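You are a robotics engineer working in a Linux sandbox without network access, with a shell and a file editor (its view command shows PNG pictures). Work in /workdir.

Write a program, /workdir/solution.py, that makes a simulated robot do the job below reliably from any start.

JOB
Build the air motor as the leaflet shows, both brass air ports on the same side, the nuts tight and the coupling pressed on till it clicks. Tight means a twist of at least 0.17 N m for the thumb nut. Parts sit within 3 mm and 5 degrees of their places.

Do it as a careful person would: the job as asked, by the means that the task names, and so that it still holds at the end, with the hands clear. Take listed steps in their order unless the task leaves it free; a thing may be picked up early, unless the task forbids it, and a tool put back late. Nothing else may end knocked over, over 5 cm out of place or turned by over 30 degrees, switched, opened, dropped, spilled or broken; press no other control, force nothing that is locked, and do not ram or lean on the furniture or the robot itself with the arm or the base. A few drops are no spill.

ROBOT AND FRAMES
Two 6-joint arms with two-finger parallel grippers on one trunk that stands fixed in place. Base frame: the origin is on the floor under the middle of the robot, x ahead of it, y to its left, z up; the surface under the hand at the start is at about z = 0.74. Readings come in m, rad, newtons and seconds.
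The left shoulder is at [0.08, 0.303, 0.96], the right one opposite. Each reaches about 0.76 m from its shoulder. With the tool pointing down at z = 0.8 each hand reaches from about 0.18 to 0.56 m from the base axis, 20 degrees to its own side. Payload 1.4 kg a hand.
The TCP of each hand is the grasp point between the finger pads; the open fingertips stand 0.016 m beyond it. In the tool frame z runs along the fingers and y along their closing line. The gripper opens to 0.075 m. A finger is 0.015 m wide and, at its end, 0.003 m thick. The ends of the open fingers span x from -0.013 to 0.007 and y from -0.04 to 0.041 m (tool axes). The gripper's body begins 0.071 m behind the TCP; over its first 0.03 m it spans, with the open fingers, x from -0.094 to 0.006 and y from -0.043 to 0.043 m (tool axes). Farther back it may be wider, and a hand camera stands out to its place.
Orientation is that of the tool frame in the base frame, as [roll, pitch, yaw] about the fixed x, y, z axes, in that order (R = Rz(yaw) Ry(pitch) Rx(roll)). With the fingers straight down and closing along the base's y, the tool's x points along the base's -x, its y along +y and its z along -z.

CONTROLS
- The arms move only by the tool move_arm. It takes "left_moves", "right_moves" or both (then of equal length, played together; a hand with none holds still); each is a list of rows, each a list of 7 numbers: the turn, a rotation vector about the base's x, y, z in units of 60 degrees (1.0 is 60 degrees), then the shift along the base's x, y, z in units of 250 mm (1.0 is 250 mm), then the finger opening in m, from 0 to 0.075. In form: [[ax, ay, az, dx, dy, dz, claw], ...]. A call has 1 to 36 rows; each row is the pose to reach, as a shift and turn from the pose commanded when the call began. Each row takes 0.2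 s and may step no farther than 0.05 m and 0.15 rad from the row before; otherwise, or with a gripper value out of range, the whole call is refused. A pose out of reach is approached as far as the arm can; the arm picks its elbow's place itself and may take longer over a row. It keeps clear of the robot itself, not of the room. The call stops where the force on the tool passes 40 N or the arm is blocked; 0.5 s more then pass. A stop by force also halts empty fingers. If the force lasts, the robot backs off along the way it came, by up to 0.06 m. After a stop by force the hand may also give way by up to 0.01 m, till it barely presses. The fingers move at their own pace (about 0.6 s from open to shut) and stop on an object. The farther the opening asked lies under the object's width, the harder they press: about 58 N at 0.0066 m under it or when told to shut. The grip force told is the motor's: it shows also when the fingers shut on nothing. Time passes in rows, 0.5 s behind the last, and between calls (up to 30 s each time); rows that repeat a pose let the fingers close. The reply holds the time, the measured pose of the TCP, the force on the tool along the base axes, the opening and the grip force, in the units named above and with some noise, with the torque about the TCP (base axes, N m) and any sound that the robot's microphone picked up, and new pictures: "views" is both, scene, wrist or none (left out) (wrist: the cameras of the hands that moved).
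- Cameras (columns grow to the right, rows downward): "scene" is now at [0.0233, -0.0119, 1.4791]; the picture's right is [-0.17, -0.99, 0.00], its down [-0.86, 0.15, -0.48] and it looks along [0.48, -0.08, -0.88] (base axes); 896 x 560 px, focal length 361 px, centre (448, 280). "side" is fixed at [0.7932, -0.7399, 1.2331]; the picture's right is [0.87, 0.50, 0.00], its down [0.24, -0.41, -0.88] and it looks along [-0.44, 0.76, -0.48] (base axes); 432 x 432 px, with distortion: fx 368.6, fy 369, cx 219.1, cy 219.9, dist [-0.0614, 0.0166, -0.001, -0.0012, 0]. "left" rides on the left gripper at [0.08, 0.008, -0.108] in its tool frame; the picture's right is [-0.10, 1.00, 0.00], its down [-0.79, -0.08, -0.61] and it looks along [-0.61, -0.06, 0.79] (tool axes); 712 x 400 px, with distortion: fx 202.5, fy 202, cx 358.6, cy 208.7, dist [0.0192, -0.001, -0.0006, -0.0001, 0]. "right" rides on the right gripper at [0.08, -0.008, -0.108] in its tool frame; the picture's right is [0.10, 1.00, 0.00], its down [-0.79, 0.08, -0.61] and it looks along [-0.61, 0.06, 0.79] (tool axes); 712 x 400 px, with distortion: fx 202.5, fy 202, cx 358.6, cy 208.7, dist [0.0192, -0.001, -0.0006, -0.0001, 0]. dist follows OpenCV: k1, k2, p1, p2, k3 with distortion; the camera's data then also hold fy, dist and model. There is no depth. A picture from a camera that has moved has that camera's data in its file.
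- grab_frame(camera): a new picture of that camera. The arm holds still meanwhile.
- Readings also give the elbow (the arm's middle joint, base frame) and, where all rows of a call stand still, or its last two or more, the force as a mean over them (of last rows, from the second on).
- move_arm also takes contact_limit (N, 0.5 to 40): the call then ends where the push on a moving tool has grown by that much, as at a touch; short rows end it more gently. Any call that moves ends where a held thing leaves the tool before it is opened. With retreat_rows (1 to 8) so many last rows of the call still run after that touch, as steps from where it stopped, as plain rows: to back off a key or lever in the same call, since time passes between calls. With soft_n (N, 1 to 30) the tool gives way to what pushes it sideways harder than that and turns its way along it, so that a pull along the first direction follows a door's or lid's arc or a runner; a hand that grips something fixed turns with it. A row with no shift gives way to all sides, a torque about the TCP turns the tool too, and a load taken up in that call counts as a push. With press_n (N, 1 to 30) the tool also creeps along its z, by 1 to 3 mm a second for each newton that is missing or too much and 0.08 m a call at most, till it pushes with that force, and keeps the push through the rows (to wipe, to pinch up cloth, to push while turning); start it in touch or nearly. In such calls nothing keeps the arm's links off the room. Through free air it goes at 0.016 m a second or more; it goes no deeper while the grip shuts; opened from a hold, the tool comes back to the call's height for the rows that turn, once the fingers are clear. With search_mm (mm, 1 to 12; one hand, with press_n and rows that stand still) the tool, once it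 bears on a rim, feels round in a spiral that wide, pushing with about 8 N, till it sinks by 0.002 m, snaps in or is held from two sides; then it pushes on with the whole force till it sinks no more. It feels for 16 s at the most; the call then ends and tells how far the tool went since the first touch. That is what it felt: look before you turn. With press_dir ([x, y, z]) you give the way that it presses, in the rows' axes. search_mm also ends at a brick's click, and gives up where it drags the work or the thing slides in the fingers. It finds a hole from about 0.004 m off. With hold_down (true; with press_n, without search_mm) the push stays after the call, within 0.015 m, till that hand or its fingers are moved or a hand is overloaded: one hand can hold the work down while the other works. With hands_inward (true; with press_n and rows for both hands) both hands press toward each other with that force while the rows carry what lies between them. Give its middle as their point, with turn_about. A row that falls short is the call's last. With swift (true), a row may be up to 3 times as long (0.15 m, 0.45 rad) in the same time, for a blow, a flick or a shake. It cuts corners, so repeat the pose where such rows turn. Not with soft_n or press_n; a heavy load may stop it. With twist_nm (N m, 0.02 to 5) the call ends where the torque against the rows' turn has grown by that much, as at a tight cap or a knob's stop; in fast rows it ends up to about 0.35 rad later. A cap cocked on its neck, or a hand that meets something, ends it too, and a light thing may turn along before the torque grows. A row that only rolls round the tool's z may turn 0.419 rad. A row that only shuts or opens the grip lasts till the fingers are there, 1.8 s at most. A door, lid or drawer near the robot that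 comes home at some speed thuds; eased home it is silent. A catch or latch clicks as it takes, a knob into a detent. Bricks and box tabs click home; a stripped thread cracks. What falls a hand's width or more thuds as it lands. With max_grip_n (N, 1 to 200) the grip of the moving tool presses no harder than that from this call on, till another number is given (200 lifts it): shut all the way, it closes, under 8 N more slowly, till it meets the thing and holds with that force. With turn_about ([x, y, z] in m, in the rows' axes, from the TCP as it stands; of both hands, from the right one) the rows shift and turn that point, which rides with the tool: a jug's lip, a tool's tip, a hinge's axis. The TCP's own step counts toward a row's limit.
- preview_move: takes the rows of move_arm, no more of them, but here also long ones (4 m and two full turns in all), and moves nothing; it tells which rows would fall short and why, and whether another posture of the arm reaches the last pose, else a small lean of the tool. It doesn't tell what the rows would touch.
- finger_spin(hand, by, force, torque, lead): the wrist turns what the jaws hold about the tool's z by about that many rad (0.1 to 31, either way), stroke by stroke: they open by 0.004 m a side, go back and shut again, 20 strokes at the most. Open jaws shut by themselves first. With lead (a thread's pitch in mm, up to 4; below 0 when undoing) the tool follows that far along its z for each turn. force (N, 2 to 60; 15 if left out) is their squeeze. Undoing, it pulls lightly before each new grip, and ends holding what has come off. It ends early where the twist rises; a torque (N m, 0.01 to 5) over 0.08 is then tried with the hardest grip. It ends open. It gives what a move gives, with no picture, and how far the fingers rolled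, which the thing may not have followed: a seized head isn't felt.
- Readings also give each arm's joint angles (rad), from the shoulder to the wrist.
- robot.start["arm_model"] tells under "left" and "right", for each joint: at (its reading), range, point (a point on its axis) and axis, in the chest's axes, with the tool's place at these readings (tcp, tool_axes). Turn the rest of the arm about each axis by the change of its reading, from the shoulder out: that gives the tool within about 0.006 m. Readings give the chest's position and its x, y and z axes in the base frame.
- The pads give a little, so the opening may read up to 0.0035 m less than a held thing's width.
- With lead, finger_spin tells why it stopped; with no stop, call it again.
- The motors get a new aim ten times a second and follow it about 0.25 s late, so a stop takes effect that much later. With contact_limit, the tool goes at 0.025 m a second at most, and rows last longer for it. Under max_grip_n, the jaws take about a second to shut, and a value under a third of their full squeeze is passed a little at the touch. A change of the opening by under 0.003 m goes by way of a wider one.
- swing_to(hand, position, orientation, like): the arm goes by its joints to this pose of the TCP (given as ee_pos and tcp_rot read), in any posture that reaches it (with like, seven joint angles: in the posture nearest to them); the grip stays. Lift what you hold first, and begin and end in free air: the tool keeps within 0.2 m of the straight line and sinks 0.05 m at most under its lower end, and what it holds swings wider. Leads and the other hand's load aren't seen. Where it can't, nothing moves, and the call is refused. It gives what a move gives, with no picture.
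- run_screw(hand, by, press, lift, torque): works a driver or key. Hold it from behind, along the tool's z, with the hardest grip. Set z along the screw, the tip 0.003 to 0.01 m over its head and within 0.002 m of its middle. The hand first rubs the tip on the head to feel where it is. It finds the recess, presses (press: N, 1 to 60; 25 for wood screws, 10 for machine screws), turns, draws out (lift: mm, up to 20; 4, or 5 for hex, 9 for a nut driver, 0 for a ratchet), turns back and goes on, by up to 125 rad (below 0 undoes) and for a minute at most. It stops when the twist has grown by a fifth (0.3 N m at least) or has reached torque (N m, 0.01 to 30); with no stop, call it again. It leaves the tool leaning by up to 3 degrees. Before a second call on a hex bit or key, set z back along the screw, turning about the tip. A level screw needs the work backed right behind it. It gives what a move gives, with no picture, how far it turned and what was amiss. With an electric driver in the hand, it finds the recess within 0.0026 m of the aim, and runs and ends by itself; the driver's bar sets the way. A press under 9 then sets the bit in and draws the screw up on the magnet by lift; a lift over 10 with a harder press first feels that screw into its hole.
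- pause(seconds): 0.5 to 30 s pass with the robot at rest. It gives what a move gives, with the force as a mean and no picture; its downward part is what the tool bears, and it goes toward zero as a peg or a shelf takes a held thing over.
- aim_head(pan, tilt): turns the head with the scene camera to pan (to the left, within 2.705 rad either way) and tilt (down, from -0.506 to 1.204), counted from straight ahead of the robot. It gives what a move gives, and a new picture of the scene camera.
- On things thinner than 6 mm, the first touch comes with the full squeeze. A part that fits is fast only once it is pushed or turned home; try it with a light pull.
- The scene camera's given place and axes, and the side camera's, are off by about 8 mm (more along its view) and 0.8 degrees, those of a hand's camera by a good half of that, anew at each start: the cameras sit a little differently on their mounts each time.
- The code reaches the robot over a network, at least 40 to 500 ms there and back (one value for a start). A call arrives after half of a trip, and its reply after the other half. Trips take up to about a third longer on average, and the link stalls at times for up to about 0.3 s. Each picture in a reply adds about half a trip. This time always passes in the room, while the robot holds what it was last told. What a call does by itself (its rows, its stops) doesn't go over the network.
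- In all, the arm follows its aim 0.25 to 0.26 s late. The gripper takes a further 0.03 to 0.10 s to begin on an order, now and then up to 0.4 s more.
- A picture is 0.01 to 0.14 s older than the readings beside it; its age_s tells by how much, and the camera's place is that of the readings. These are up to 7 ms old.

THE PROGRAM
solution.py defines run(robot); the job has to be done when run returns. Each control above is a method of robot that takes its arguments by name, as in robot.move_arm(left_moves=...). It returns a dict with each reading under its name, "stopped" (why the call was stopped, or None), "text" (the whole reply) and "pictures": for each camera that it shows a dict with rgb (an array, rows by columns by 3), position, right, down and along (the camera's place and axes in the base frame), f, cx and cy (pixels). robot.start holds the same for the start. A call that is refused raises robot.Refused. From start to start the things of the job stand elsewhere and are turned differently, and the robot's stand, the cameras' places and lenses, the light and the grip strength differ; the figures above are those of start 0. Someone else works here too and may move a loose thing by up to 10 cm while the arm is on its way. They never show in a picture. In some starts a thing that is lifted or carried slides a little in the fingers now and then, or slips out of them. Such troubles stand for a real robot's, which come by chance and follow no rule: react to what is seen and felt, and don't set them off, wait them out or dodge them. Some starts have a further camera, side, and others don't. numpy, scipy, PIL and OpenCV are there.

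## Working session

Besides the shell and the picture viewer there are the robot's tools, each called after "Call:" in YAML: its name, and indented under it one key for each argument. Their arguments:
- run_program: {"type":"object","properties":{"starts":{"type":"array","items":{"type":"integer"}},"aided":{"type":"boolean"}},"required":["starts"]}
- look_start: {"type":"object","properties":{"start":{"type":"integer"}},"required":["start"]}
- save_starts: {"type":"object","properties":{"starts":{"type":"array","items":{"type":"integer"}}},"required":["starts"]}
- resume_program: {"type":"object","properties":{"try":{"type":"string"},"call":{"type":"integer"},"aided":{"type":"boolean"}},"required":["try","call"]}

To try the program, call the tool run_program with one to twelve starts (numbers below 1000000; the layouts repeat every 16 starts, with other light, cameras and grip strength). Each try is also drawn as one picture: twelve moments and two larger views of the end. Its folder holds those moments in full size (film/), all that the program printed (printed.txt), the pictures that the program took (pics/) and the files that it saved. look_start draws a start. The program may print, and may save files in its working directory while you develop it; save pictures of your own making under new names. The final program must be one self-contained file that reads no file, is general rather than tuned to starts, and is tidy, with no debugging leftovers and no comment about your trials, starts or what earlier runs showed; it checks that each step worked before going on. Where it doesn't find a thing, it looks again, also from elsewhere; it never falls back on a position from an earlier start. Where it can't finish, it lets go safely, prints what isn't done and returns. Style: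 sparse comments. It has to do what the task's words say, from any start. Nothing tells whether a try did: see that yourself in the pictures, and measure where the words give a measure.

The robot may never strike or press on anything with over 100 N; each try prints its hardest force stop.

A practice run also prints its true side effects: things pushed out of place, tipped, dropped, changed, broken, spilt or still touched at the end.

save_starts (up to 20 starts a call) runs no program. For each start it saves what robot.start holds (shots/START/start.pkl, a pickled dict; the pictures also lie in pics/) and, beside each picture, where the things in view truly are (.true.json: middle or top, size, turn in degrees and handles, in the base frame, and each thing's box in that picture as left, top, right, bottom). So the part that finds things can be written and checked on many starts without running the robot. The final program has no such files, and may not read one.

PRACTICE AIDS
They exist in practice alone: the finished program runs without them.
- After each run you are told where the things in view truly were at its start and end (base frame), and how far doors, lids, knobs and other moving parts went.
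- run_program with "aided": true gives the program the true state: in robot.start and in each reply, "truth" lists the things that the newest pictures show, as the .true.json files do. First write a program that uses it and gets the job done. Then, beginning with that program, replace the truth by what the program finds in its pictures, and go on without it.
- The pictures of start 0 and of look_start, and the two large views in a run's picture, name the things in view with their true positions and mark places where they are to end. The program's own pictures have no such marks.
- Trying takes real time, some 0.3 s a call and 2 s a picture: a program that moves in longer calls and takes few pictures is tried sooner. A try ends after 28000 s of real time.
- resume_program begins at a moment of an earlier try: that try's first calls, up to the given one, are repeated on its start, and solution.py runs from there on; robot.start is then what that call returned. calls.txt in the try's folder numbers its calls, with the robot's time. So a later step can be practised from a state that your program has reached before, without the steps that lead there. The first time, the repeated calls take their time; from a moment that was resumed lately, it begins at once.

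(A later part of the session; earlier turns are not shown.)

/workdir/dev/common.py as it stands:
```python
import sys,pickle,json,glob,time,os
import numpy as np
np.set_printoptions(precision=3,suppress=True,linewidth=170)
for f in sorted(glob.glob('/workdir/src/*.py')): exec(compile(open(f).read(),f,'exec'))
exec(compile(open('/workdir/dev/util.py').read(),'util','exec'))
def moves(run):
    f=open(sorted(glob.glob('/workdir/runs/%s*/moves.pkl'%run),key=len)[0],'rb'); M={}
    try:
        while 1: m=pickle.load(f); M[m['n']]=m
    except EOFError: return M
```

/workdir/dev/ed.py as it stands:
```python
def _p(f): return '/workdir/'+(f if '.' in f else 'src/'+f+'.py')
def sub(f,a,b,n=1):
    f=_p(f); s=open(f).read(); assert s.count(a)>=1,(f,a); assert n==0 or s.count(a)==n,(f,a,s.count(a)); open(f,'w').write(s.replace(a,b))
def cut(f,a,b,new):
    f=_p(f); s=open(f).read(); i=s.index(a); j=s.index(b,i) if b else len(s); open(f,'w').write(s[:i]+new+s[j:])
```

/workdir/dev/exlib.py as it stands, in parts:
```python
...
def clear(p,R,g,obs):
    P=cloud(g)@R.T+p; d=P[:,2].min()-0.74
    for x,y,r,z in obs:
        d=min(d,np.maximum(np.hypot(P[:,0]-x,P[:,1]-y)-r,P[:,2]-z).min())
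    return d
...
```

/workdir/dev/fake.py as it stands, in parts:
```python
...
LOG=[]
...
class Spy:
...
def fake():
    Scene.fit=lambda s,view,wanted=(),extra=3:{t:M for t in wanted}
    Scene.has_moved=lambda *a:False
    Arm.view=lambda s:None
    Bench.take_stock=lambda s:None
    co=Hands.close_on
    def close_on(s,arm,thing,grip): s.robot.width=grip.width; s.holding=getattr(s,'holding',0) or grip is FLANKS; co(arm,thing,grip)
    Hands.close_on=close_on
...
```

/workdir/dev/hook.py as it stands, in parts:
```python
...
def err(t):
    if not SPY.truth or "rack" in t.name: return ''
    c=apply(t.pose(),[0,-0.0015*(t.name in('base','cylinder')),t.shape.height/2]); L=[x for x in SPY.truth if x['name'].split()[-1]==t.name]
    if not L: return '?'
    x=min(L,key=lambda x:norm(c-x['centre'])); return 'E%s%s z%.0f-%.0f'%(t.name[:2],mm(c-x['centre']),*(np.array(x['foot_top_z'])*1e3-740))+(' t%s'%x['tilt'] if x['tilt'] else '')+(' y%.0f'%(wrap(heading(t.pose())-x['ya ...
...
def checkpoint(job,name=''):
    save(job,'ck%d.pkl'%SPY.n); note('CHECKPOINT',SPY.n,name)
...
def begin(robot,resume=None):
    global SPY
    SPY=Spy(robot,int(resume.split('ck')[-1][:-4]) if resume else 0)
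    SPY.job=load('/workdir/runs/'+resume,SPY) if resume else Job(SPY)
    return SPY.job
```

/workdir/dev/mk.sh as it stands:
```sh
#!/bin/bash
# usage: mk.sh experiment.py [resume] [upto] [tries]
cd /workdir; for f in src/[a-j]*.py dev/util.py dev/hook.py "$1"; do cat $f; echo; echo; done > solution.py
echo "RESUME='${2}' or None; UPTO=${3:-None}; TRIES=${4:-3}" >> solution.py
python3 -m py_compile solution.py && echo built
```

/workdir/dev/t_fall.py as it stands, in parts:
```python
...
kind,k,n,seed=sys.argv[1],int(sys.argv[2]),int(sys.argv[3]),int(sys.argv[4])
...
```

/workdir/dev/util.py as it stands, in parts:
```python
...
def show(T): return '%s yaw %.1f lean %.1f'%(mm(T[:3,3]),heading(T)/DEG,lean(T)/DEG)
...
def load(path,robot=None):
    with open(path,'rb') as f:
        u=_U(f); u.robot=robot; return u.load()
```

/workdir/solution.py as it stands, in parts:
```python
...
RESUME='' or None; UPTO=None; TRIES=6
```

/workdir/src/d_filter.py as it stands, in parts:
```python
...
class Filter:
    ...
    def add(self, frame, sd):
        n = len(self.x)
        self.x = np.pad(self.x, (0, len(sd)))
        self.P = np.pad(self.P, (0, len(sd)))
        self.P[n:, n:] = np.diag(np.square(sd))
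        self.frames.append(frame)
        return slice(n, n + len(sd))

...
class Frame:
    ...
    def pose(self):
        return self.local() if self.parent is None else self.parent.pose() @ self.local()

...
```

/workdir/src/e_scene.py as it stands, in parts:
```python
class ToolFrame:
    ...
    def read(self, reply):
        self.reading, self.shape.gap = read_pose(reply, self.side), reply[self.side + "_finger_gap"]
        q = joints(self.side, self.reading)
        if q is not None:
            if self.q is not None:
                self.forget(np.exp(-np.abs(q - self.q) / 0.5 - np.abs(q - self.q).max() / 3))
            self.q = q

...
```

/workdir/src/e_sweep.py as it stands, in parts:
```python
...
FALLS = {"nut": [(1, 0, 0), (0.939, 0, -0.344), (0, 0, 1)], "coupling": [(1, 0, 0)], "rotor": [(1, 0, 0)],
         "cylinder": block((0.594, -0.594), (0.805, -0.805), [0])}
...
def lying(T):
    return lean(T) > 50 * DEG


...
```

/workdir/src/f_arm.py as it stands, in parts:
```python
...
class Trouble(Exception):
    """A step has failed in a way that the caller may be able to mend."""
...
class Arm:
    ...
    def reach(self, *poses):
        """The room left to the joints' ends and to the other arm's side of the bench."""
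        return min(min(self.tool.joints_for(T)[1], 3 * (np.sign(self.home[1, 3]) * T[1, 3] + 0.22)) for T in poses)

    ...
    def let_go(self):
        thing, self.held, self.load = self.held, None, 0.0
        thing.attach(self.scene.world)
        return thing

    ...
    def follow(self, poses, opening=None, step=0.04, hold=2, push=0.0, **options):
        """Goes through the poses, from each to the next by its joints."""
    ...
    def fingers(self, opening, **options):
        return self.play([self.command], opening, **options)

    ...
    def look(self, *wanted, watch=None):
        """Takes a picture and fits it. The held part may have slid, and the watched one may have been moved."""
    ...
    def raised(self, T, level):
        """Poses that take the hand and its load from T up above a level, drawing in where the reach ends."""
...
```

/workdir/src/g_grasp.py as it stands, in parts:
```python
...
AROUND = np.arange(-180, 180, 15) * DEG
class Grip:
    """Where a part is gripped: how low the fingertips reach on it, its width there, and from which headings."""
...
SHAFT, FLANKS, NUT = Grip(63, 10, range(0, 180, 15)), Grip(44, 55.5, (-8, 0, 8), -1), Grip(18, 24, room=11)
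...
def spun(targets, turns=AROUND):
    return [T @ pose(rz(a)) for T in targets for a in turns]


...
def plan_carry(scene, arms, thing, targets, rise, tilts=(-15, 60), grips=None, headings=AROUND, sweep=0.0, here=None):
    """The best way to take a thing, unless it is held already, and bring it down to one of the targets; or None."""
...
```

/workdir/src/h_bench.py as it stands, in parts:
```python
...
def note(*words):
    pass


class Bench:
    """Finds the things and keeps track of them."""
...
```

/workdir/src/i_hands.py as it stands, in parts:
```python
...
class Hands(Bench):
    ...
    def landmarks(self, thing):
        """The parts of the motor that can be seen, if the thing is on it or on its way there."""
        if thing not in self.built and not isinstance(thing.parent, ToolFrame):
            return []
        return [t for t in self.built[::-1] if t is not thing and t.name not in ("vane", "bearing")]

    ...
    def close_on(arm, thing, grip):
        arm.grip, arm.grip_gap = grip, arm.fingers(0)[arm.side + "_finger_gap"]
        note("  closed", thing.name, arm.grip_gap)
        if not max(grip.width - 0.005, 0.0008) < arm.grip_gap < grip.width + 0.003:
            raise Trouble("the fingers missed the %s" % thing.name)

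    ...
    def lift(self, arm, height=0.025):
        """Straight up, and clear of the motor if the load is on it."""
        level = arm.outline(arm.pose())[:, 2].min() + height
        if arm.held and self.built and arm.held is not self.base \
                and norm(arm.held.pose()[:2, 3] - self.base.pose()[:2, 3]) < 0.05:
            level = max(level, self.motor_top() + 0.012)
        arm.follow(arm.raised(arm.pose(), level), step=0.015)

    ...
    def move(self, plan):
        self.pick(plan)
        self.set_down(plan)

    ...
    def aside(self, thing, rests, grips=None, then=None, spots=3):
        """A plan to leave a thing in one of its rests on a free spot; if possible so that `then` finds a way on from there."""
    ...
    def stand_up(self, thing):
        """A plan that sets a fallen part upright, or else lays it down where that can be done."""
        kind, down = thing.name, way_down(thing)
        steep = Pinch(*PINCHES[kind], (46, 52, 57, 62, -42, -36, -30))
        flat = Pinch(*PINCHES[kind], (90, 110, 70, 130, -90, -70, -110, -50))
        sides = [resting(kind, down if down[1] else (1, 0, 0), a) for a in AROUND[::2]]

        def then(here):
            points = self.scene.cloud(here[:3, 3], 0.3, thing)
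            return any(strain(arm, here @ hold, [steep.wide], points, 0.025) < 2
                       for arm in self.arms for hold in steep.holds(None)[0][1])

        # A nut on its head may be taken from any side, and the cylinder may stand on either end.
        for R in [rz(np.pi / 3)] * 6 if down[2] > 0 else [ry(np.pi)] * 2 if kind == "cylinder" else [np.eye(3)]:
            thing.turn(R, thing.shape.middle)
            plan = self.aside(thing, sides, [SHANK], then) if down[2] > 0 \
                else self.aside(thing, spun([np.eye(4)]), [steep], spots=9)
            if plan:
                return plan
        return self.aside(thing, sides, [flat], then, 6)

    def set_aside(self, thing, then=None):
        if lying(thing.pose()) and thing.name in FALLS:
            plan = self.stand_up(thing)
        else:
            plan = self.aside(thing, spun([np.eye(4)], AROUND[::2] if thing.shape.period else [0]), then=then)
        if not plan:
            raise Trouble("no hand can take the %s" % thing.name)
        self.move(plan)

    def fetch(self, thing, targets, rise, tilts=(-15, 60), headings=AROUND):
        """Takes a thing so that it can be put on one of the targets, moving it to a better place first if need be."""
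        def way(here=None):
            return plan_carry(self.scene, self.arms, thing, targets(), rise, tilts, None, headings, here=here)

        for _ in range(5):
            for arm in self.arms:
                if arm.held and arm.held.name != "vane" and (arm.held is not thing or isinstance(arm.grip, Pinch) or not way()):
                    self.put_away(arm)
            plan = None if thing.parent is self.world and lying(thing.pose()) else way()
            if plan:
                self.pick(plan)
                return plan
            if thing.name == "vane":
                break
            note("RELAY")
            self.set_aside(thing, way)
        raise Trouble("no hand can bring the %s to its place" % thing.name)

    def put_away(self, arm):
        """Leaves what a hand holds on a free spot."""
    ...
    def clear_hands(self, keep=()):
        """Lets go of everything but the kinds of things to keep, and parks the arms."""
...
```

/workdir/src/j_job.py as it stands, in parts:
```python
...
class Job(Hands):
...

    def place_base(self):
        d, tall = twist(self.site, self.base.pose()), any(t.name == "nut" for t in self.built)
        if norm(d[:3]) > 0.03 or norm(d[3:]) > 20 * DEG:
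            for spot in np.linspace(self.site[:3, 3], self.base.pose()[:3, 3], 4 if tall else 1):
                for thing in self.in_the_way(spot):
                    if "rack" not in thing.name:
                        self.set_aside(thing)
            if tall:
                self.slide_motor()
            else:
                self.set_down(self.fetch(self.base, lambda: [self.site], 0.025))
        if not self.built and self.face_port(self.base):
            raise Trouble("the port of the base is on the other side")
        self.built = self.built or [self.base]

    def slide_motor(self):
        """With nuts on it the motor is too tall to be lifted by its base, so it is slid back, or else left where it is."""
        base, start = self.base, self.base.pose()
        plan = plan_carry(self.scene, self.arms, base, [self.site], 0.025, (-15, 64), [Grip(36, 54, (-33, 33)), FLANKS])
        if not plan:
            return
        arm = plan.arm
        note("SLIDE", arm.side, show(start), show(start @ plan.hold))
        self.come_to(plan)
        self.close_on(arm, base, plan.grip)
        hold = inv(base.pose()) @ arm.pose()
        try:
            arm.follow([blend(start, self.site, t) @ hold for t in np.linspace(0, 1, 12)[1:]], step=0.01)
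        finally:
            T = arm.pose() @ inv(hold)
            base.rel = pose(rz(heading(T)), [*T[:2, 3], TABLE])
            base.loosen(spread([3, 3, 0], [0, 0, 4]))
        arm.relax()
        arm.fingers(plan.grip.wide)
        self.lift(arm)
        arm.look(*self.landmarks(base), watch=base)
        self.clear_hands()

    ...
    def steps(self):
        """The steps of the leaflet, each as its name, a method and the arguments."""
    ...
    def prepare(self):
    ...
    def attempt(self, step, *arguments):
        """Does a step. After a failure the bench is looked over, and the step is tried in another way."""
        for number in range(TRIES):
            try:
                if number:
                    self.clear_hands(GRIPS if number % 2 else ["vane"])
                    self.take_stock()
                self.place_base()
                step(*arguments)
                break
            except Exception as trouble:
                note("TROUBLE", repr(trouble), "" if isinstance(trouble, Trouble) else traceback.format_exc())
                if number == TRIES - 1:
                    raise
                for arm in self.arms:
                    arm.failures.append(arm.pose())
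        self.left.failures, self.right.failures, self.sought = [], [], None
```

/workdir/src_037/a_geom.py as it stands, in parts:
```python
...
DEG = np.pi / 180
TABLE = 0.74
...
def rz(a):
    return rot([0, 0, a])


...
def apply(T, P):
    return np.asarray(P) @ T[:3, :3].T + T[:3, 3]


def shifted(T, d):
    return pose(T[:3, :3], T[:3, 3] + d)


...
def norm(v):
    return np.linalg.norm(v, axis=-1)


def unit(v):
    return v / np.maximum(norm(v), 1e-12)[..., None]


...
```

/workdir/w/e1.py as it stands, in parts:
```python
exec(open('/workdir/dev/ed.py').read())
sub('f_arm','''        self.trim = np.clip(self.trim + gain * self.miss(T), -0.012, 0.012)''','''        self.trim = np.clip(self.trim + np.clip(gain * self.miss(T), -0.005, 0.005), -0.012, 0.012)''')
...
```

```bash
cd /workdir && cat > /tmp/e2.py <<'E'
exec(open('/workdir/dev/ed.py').read())
cut('i_hands','''        def then(here):
            points''','        # A nut on its head','''        def then(here):
            spot = [*apply(here, thing.shape.middle)[:2], TABLE]
            plan = plan_carry(self.scene, self.arms, thing, spun([pose(None, spot)]), 0.025, grips=[steep], here=here)
            return plan and plan.cost < 3.5

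''')
E
python3 /tmp/e2.py; (python3 dev/t_fall.py coupling 0 14 0; python3 dev/t_fall.py rotor 0 14 5;python3 dev/t_fall.py cylinder 1 14 7) > w/f1.txt 2>&1 & (python3 dev/t_fall.py nut 2 12 1;python3 dev/t_fall.py nut 1 12 2; python3 dev/t_fall.py nut 0 14 3 ) > w/f2.txt 2>&1; wait; cat w/f1.txt w/f2.txt | cut -c1-250
```

```text
s/037_start45/ck52.pkl coupling [330.9, -321.3] -174 ok 2s ['right 0.40', 'right 2.00']
s/037_start42/ck82.pkl coupling [494.8, -348.1] 129 ok 1s ['right 1.95']
s/037_start41/ck94.pkl coupling [468.9, -227.0] 131 ok 1s ['right 2.07']
s/037_start32/ck57.pkl coupling [412.4, -140.2] -28 ok 5s ['right 0.45', 'right 1.79']
s/037_start40/ck49.pkl coupling [287.3, 119.4] 53 ok 1s ['left 0.97']
s/037_start32/ck57.pkl coupling [434.6, -81.4] 179 ok 1s ['right 3.72']
s/037_start44/ck87.pkl coupling [455.7, 105.3] 68 ok 6s ['left 0.61', 'right 2.42']
s/037_start46/ck94.pkl coupling [366.7, -255.4] 80 ok 1s ['right 1.02']
s/037_start45/ck52.pkl coupling [351.4, -75.9] 140 ok 3s ['right 0.52', 'right 2.00']
s/037_start41/ck94.pkl coupling [318.1, 86.2] -150 ok 1s ['left 1.19']
s/037_start38/ck66.pkl coupling [350.8, -244.8] -18 ok 1s ['right 1.19']
s/037_start45/ck52.pkl coupling [265.6, -66.8] -109 ok 1s ['right 2.29']
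s/037_start46/ck53.pkl coupling [424.1, -140.9] 62 ok 1s ['left 3.12']
s/037_start43/ck52.pkl rotor [335.7, -312.2] -42 ok 6s ['right 0.44', 'right 0.78']
s/037_start44/ck87.pkl rotor [372.5, -318.3] -162 ok 1s ['right 0.64']
s/037_start33/ck84.pkl rotor [380.5, 331.9] 143 ok 1s ['left 0.60']
s/037_start46/ck94.pkl rotor [250.4, 2.4] -23 ok 3s ['right 1.49', 'right 0.61']
s/037_start46/ck53.pkl rotor [344.9, -245.7] 71 ok 1s ['right 0.75']
s/037_start34/ck86.pkl rotor [401.9, -184.7] -175 ok 1s ['right 0.66']
s/037_start36/ck82.pkl rotor [275.7, 241.4] -48 ok 2s ['left 0.61', 'left 0.84']
s/037_start46/ck53.pkl rotor [530.9, 39.3] -94 ok 6s ['left 0.73', 'left 1.83']
s/037_start36/ck82.pkl rotor [389.1, -194.7] 51 ok 2s ['right 0.40', 'right 1.16']
s/037_start44/ck53.pkl rotor [440.6, -86.4] 107 ok 1s ['right 1.34']
s/037_start32/ck57.pkl rotor [367.1, 208.6] -43 ok 6s ['left 0.42', 'left 1.04']
s/037_start34/ck86.pkl rotor [464.0, 78.8] 159 ok 1s ['left 0.47']
s/037_start43/ck52.pkl rotor [295.9, 149.0] 125 ok 1s ['left 1.76']
s/037_start46/ck94.pkl rotor [393.8, 321.0] -66 ok 1s ['left 0.86']
s/037_start46/ck53.pkl cylinder [317.6, -139.9] 134 ok 5s ['right 0.58', 'left 1.76']
s/037_start42/ck82.pkl cylinder [251.6, 224.9] 107 ok 1s ['left 0.94']
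s/037_start33/ck61.pkl cylinder [340.9, -155.1] -88 ok 2s ['right 0.76']
s/037_start40/ck96.pkl cylinder [416.0, 346.9] 105 ok 2s ['left 1.42']
s/037_start43/ck52.pkl cylinder [298.1, 78.8] -164 ok 2s ['left 0.84']
s/037_start42/ck82.pkl cylinder [260.7, 10.4] -12 ok 5s ['left 1.02', 'left 2.03']
s/037_start44/ck87.pkl cylinder [438.8, 9.9] -1 ok 2s ['left 1.88']
s/037_start46/ck53.pkl cylinder [324.3, -341.7] -111 ok 1s ['right 0.78']
s/037_start46/ck94.pkl cylinder [251.1, 231.0] -124 ok 1s ['left 0.90']
s/037_start43/ck52.pkl cylinder [330.3, 266.2] 4 ok 1s ['left 1.16']
s/037_start46/ck53.pkl cylinder [441.9, 169.2] -147 ok 2s ['left 0.70']
s/037_start45/ck52.pkl cylinder [429.5, -308.5] -40 ok 1s ['right 0.64']
s/037_start42/ck48.pkl cylinder [295.1, 221.4] -43 ok 1s ['left 0.87']
s/037_start36/ck82.pkl cylinder [431.5, 96.6] 64 ok 2s ['left 1.72']
s/037_start40/ck96.pkl nut [377.0, 229.4] -33 ok 3s ['left 0.77', 'left 1.36']
s/037_start41/ck52.pkl nut [414.9, -330.7] 91 ok 4s ['right 2.31', 'left 2.68']
s/037_start45/ck52.pkl nut [348.9, 201.9] -71 ok 4s ['right 1.36', 'left 1.00']
s/037_start41/ck94.pkl nut [328.7, 175.3] -79 ok 3s ['left 0.92', 'left 0.92']
s/037_start41/ck52.pkl nut [544.2, 323.2] 81 ok 3s ['left 0.94', 'left 0.92']
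s/037_start41/ck52.pkl nut [412.4, -156.2] -122 ok 5s ['left 2.42', 'right 0.96']
s/037_start36/ck82.pkl nut [437.0, 193.7] 41 ok 2s ['left 1.75', 'left 0.94']
s/037_start46/ck94.pkl nut [525.2, -322.3] 10 ok 3s ['right 0.83', 'left 1.67']
s/037_start45/ck87.pkl nut [268.7, 98.9] 127 ok 5s ['left 1.09', 'right 1.01']
s/037_start40/ck96.pkl nut [427.9, -167.9] 122 ok 5s ['right 1.12', 'right 1.96']
s/037_start42/ck48.pkl nut [403.3, 177.1] -127 ok 4s ['left 3.26', 'left 1.54']
s/037_start41/ck52.pkl nut [274.5, 248.7] 130 ok 3s ['left 0.82', 'left 0.92']
s/037_start45/ck52.pkl nut [339.5, 220.0] -147 ok 1s ['left 0.90']
s/037_start36/ck48.pkl nut [430.0, 160.0] -112 ok 3s ['left 0.88', 'left 1.54']
s/037_start45/ck87.pkl nut [332.5, 110.2] 22 ok 1s ['left 0.50']
s/037_start36/ck48.pkl nut [367.5, -218.9] -55 ok 1s ['right 0.80']
s/037_start33/ck84.pkl nut [403.3, 273.8] 99 ok 1s ['left 0.69']
s/037_start46/ck94.pkl nut [527.3, -20.4] 70 ok 5s ['right 0.53', 'right 1.44']
s/037_start36/ck82.pkl nut [282.2, -276.8] -107 ok 2s ['right 0.70']
s/037_start40/ck96.pkl nut [453.9, 244.5] 52 ok 1s ['left 0.63']
s/037_start45/ck87.pkl nut [399.4, 134.8] -58 ok 2s ['left 0.55']
s/037_start44/ck87.pkl nut [314.9, -279.5] -166 ok 2s ['right 0.43', 'right 0.91']
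s/037_start41/ck52.pkl nut [460.6, -30.5] 143 ok 2s ['right 1.05']
s/037_start45/ck52.pkl nut [321.0, 210.9] 30 ok 6s ['left 0.50', 'right 1.01']
s/037_start32/ck57.pkl nut [297.9, 164.2] -139 ok 1s ['left 0.98']
s/037_start40/ck96.pkl nut [426.0, 166.5] 164 ok 1s ['left 0.66']
s/037_start40/ck49.pkl nut [335.3, 104.0] 71 ok 1s ['left 0.88']
s/037_start45/ck87.pkl nut [250.4, 331.4] -73 ok 1s ['left 0.81']
s/037_start36/ck82.pkl nut [482.0, -328.8] 75 ok 6s ['right 0.59', 'right 0.77']
s/037_start41/ck52.pkl nut [277.3, 112.4] 155 ok 2s ['left 1.12', 'left 0.81']
s/037_start38/ck66.pkl nut [312.2, 91.1] -73 ok 5s ['left 0.49', 'left 2.09']
s/037_start41/ck52.pkl nut [466.6, -196.9] 119 ok 1s ['right 0.80']
s/037_start44/ck53.pkl nut [447.3, 128.0] 115 ok 2s ['left 0.66', 'left 1.28']
 [('cylinder', [320.7, 196.0]), ('plate', [342.6, 78.6]), ('nut', [264.9, 257.3]), ('nut', [452.0, -182.6]), ('coupling', [614.2, 252.4]), ('bearing', [521.8, 243.9]), ('bearing', [522.1, 194.1]), ('bearing rack', [521.8, 249.2]), ('vane rack', [519.
s/037_start46/ck53.pkl nut [280.7, 244.8] -38 FAILED Trouble('no hand can take the nut') 1s []
s/037_start40/ck96.pkl nut [459.5, -145.6] 134 ok 4s ['right 0.44', 'right 0.92']
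```

```bash
cd /workdir && cat > /tmp/e3.py <<'E'
exec(open('/workdir/dev/ed.py').read())
cut('i_hands','    def set_aside(','    def fetch','''    def set_aside(self, thing, then=None):
        """Moves a thing to a better place. If it is hemmed in, a neighbour goes instead."""
        near = [t for t in self.scene.things if t.name in ("cylinder", "plate", "nut", "coupling") and t not in (thing, *self.built)
                and norm(t.pose()[:2, 3] - thing.pose()[:2, 3]) < t.shape.span + thing.shape.span + 0.03]
        for mover in (thing, *near):
            if lying(mover.pose()) and mover.name in FALLS:
                plan = self.stand_up(mover)
            else:
                plan = self.aside(mover, spun([np.eye(4)], AROUND[::2] if mover.shape.period else [0]),
                                  then=then if mover is thing else None)
            if plan:
                return self.move(plan)
        raise Trouble("no hand can take the %s" % thing.name)

''')
E
python3 /tmp/e3.py; cat > dev/t_slide.py <<'E'
src=open('/workdir/dev/fake.py').read().split("if __name__")[0]; exec(src)
Bench.examine=lambda s,t:None
noslide='-n' in sys.argv
for dx,dy,a in ((0,0,0),(0,0,-15),(0,0,45),(0,0,90),(0,0,170),(0.08,0.03,20),(-0.06,0.05,20),(0,-0.09,40)):
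    job=load('/workdir/runs/037_start45/ck647.pkl',Spy()); R=job.robot; R.job=job; R.r={}; job.holding=False
    for arm in job.arms: R.r.update({k:v for k,v in arm.reply.items() if k.startswith(arm.side)})
    if noslide: Job.slide_motor=lambda s:None
    job.base.rel=shifted(job.base.rel,[dx,dy,0])@pose(rz(a*DEG)); s0=show(job.base.pose()); LOG.clear(); t0=time.time(); res='ok'
    try:
        for name,*step in job.todo[job.done:]:
            job.holding=False; job.attempt(getattr(job,step[0].__name__),*step[1:])
    except Trouble as e: res='FAILED %s %r'%(name,e)
    print(s0,res,'%.0fs'%(time.time()-t0),[l for l in LOG if l.startswith('SLIDE')][:2],show(job.base.pose()),flush=True)
E
python3 dev/t_slide.py > w/f1.txt 2>&1 & python3 dev/t_slide.py -n > w/f2.txt 2>&1; wait; cat w/f1.txt w/f2.txt; python3 dev/t_fall.py nut 0 14 3 | tail -3 | cut -c1-200
```

```text
[344.6, -7.5, 740.0] yaw 67.9 lean 0.0 ok 5s ['SLIDE left [344.6, -7.5, 740.0] yaw 67.9 lean 0.0 [344.6, -7.5, 792.0] yaw 100.9 lean 180.0'] [340.0, 0.0, 740.0] yaw 90.0 lean 0.0
[344.6, -7.5, 740.0] yaw 52.9 lean 0.0 ok 5s ['SLIDE right [344.6, -7.5, 740.0] yaw 52.9 lean 0.0 [344.6, -7.5, 792.0] yaw -160.1 lean 180.0'] [340.0, -0.0, 740.0] yaw 90.0 lean 0.0
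[344.6, -7.5, 740.0] yaw 112.9 lean 0.0 ok 4s ['SLIDE left [344.6, -7.5, 740.0] yaw 112.9 lean 0.0 [344.6, -7.5, 792.0] yaw 145.9 lean 180.0'] [340.0, 0.0, 740.0] yaw 90.0 lean 0.0
[344.6, -7.5, 740.0] yaw 157.9 lean 0.0 ok 4s ['SLIDE left [344.6, -7.5, 740.0] yaw 157.9 lean 0.0 [344.6, -7.5, 792.0] yaw -169.1 lean 180.0'] [340.0, 0.0, 740.0] yaw 90.0 lean 0.0
[344.6, -7.5, 740.0] yaw -122.1 lean 0.0 ok 4s ['SLIDE left [344.6, -7.5, 740.0] yaw -122.1 lean 0.0 [344.6, -7.5, 792.0] yaw -155.1 lean 180.0'] [340.0, 0.0, 740.0] yaw 90.0 lean 0.0
[424.6, 22.5, 740.0] yaw 87.9 lean 0.0 ok 3s ['SLIDE left [424.6, 22.5, 740.0] yaw 87.9 lean 0.0 [424.6, 22.5, 792.0] yaw 120.9 lean 180.0'] [340.0, 0.0, 740.0] yaw 90.0 lean 0.0
[284.6, 42.5, 740.0] yaw 87.9 lean 0.0 ok 4s ['SLIDE left [284.6, 42.5, 740.0] yaw 87.9 lean 0.0 [284.6, 42.5, 792.0] yaw 120.9 lean 180.0'] [340.0, 0.0, 740.0] yaw 90.0 lean 0.0
[344.6, -97.5, 740.0] yaw 107.9 lean 0.0 ok 5s ['SLIDE right [344.6, -97.5, 740.0] yaw 107.9 lean 0.0 [344.6, -97.5, 792.0] yaw -105.1 lean 180.0'] [340.0, -0.0, 740.0] yaw 90.0 lean 0.0
[344.6, -7.5, 740.0] yaw 67.9 lean 0.0 ok 4s [] [344.6, -7.5, 740.0] yaw 67.9 lean 0.0
[344.6, -7.5, 740.0] yaw 52.9 lean 0.0 FAILED tightening nut 1 Trouble('a pose is out of reach') 0s [] [344.6, -7.5, 740.0] yaw 52.9 lean 0.0
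[344.6, -7.5, 740.0] yaw 112.9 lean 0.0 FAILED tightening nut 2 Trouble('no free way for the left arm') 1s [] [344.6, -7.5, 740.0] yaw 112.9 lean 0.0
[344.6, -7.5, 740.0] yaw 157.9 lean 0.0 FAILED tightening nut 2 Trouble('no free way for the left arm') 1s [] [344.6, -7.5, 740.0] yaw 157.9 lean 0.0
[344.6, -7.5, 740.0] yaw -122.1 lean 0.0 FAILED tightening nut 2 Trouble('a pose is out of reach') 1s [] [344.6, -7.5, 740.0] yaw -122.1 lean 0.0
[424.6, 22.5, 740.0] yaw 87.9 lean 0.0 ok 3s [] [424.6, 22.5, 740.0] yaw 87.9 lean 0.0
[284.6, 42.5, 740.0] yaw 87.9 lean 0.0 ok 4s [] [284.6, 42.5, 740.0] yaw 87.9 lean 0.0
[344.6, -97.5, 740.0] yaw 107.9 lean 0.0 FAILED tightening nut 2 Trouble('no free way for the left arm') 1s [] [344.6, -97.5, 740.0] yaw 107.9 lean 0.0
s/037_start44/ck53.pkl nut [447.3, 128.0] 115 ok 4s ['left 0.66', 'left 1.28']
s/037_start46/ck53.pkl nut [280.7, 244.8] -38 ok 4s ['left 0.45', 'left 0.90']
s/037_start40/ck96.pkl nut [459.5, -145.6] 134 ok 4s ['right 0.44', 'right 0.92']
```

```bash
cd /workdir && cat > /tmp/e4.py <<'E'
exec(open('/workdir/dev/ed.py').read())
sub('j_job','(-15, 64), [Grip(36, 54, (-33, 33)), FLANKS])','(-15, 64), [FLANKS])')
sub('j_job','''self.close_on(arm, base, plan.grip)''','''self.close_on(arm, base, FLANKS)''')
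sub('j_job','''        arm.fingers(plan.grip.wide)
        self.lift(arm)
        arm.look(*self.landmarks(base)''','''        arm.fingers(FLANKS.wide)
        self.lift(arm)
        arm.look(*self.landmarks(base)''')
sub('j_job','def place_base(self):','def place_base(self, play=1.0):')
sub('j_job','if norm(d[:3]) > 0.03 or norm(d[3:]) > 20 * DEG:','if norm(d[:3]) > 0.03 * play or norm(d[3:]) > 20 * DEG * play:')
sub('j_job','''                self.place_base()
                step''','''                self.place_base(0.6 if number > 1 else 1.0)
                step''')
E
python3 /tmp/e4.py; python3 dev/t_slide.py | cut -c1-200; cat > dev/drop.py <<'E'
import traceback
DROPPED={'base','bearing','vane'}
_fetch=Hands.fetch
def _dropfetch(job,thing,*a,**k):
    plan=_fetch(job,thing,*a,**k)
    if thing.name not in DROPPED:
        DROPPED.add(thing.name); arm=plan.arm; rng=np.random.default_rng(START*7+len(DROPPED))
        arm.follow(arm.raised(arm.pose(),rng.uniform(0.82,0.87)))
        here=arm.pose(); way=(job.site[:3,3]-here[:3,3])*[1,1,0]; d=unit(way)
        T=shifted(here,d*max(0,norm(way)-0.12)*rng.uniform(0.3,1))
        if arm.reach(T)>0.02 and arm.reach(shifted(T,0.03*d))>0.02: arm.follow([T])
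        note('DROP',thing.name,show(thing.pose()))
        arm.let_go(); job.sought=thing
        try: arm.follow([shifted(arm.pose(),0.03*d)],arm.grip.wide,step=0.008)
        except Trouble: pass
        raise Trouble('dropped')
    return plan
Hands.fetch=_dropfetch
def run(robot):
    global START
    START=int(abs(robot.start['left_ee_pos'][0])*1e5)
    job=begin(robot,RESUME)
    def loose(kind):
        th=job.loose(kind); plan=job.fetch(th,lambda:spun([shifted(job.site,[0,0,0.08])],[0]),0.02,(-15,45)); job.put_away(plan.arm)
    def slide():
        site=job.site; job.site=shifted(site,[0.01,0.015,0])@pose(rz(25*DEG)); job.slide_motor(); job.site=site; note('SLID',show(job.base.pose()),err(job.base)); job.slide_motor(); note('SLID',show(job.base.pose()),err(job.base))
    try:
        job.done=0; job.prepare(); job.todo=list(job.steps()); checkpoint(job,'survey')
        todo=job.todo[:3]+[('slide',slide)]+job.todo[3:4]+[(k,loose,k) for k in ('nut','coupling','plate')]
    except Exception as e:
        note('FAILED',traceback.format_exc()); print('FAILED survey',repr(e)); return
    for name,*step in todo:
        try:
            note('STEP',name); job.attempt(*step); job.done+=1; checkpoint(job,'after '+name); print('ok',name)
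        except Exception as e:
            note('FAILED',traceback.format_exc()); print('FAILED',name,repr(e))
            if 'cyl' in name: todo[3:5]=[('none',lambda:0),('rotor',loose,'rotor')]
    try: job.clear_hands()
    except Trouble: pass
E
dev/mk.sh dev/drop.py "" None 4
```

```text
[344.6, -7.5, 740.0] yaw 67.9 lean 0.0 ok 4s ['SLIDE right [344.6, -7.5, 740.0] yaw 67.9 lean 0.0 [345.1, -6.6, 800.0] yaw -120.1 lean 180.0'] [340.0, -0.0, 740.0] yaw 90.0 lean 0.0
[344.6, -7.5, 740.0] yaw 52.9 lean 0.0 ok 4s ['SLIDE right [344.6, -7.5, 740.0] yaw 52.9 lean 0.0 [345.3, -6.8, 800.0] yaw -135.1 lean 180.0'] [340.0, -0.0, 740.0] yaw 90.0 lean 0.0
[344.6, -7.5, 740.0] yaw 112.9 lean 0.0 ok 4s ['SLIDE left [344.6, -7.5, 740.0] yaw 112.9 lean 0.0 [345.1, -8.4, 800.0] yaw 120.9 lean 180.0'] [340.0, 0.0, 740.0] yaw 90.0 lean 0.0
[344.6, -7.5, 740.0] yaw 157.9 lean 0.0 ok 3s ['SLIDE left [344.6, -7.5, 740.0] yaw 157.9 lean 0.0 [345.5, -8.0, 800.0] yaw 149.9 lean 180.0'] [340.0, 0.0, 740.0] yaw 90.0 lean 0.0
[344.6, -7.5, 740.0] yaw -122.1 lean 0.0 ok 3s ['SLIDE left [344.6, -7.5, 740.0] yaw -122.1 lean 0.0 [345.3, -6.7, 800.0] yaw -130.1 lean 180.0'] [340.0, 0.0, 740.0] yaw 90.0 lean 0.0
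[424.6, 22.5, 740.0] yaw 87.9 lean 0.0 ok 4s ['SLIDE left [424.6, 22.5, 740.0] yaw 87.9 lean 0.0 [424.7, 21.5, 800.0] yaw 95.9 lean 180.0'] [340.0, 0.0, 740.0] yaw 90.0 lean 0.0
[284.6, 42.5, 740.0] yaw 87.9 lean 0.0 ok 4s ['SLIDE right [284.6, 42.5, 740.0] yaw 87.9 lean 0.0 [284.8, 43.5, 800.0] yaw -100.1 lean 180.0'] [340.0, -0.0, 740.0] yaw 90.0 lean 0.0
[344.6, -97.5, 740.0] yaw 107.9 lean 0.0 ok 3s ['SLIDE left [344.6, -97.5, 740.0] yaw 107.9 lean 0.0 [344.4, -97.1, 800.0] yaw 115.9 lean 170.0'] [340.0, 0.0, 740.0] yaw 90.0 lean 0.0
built
```

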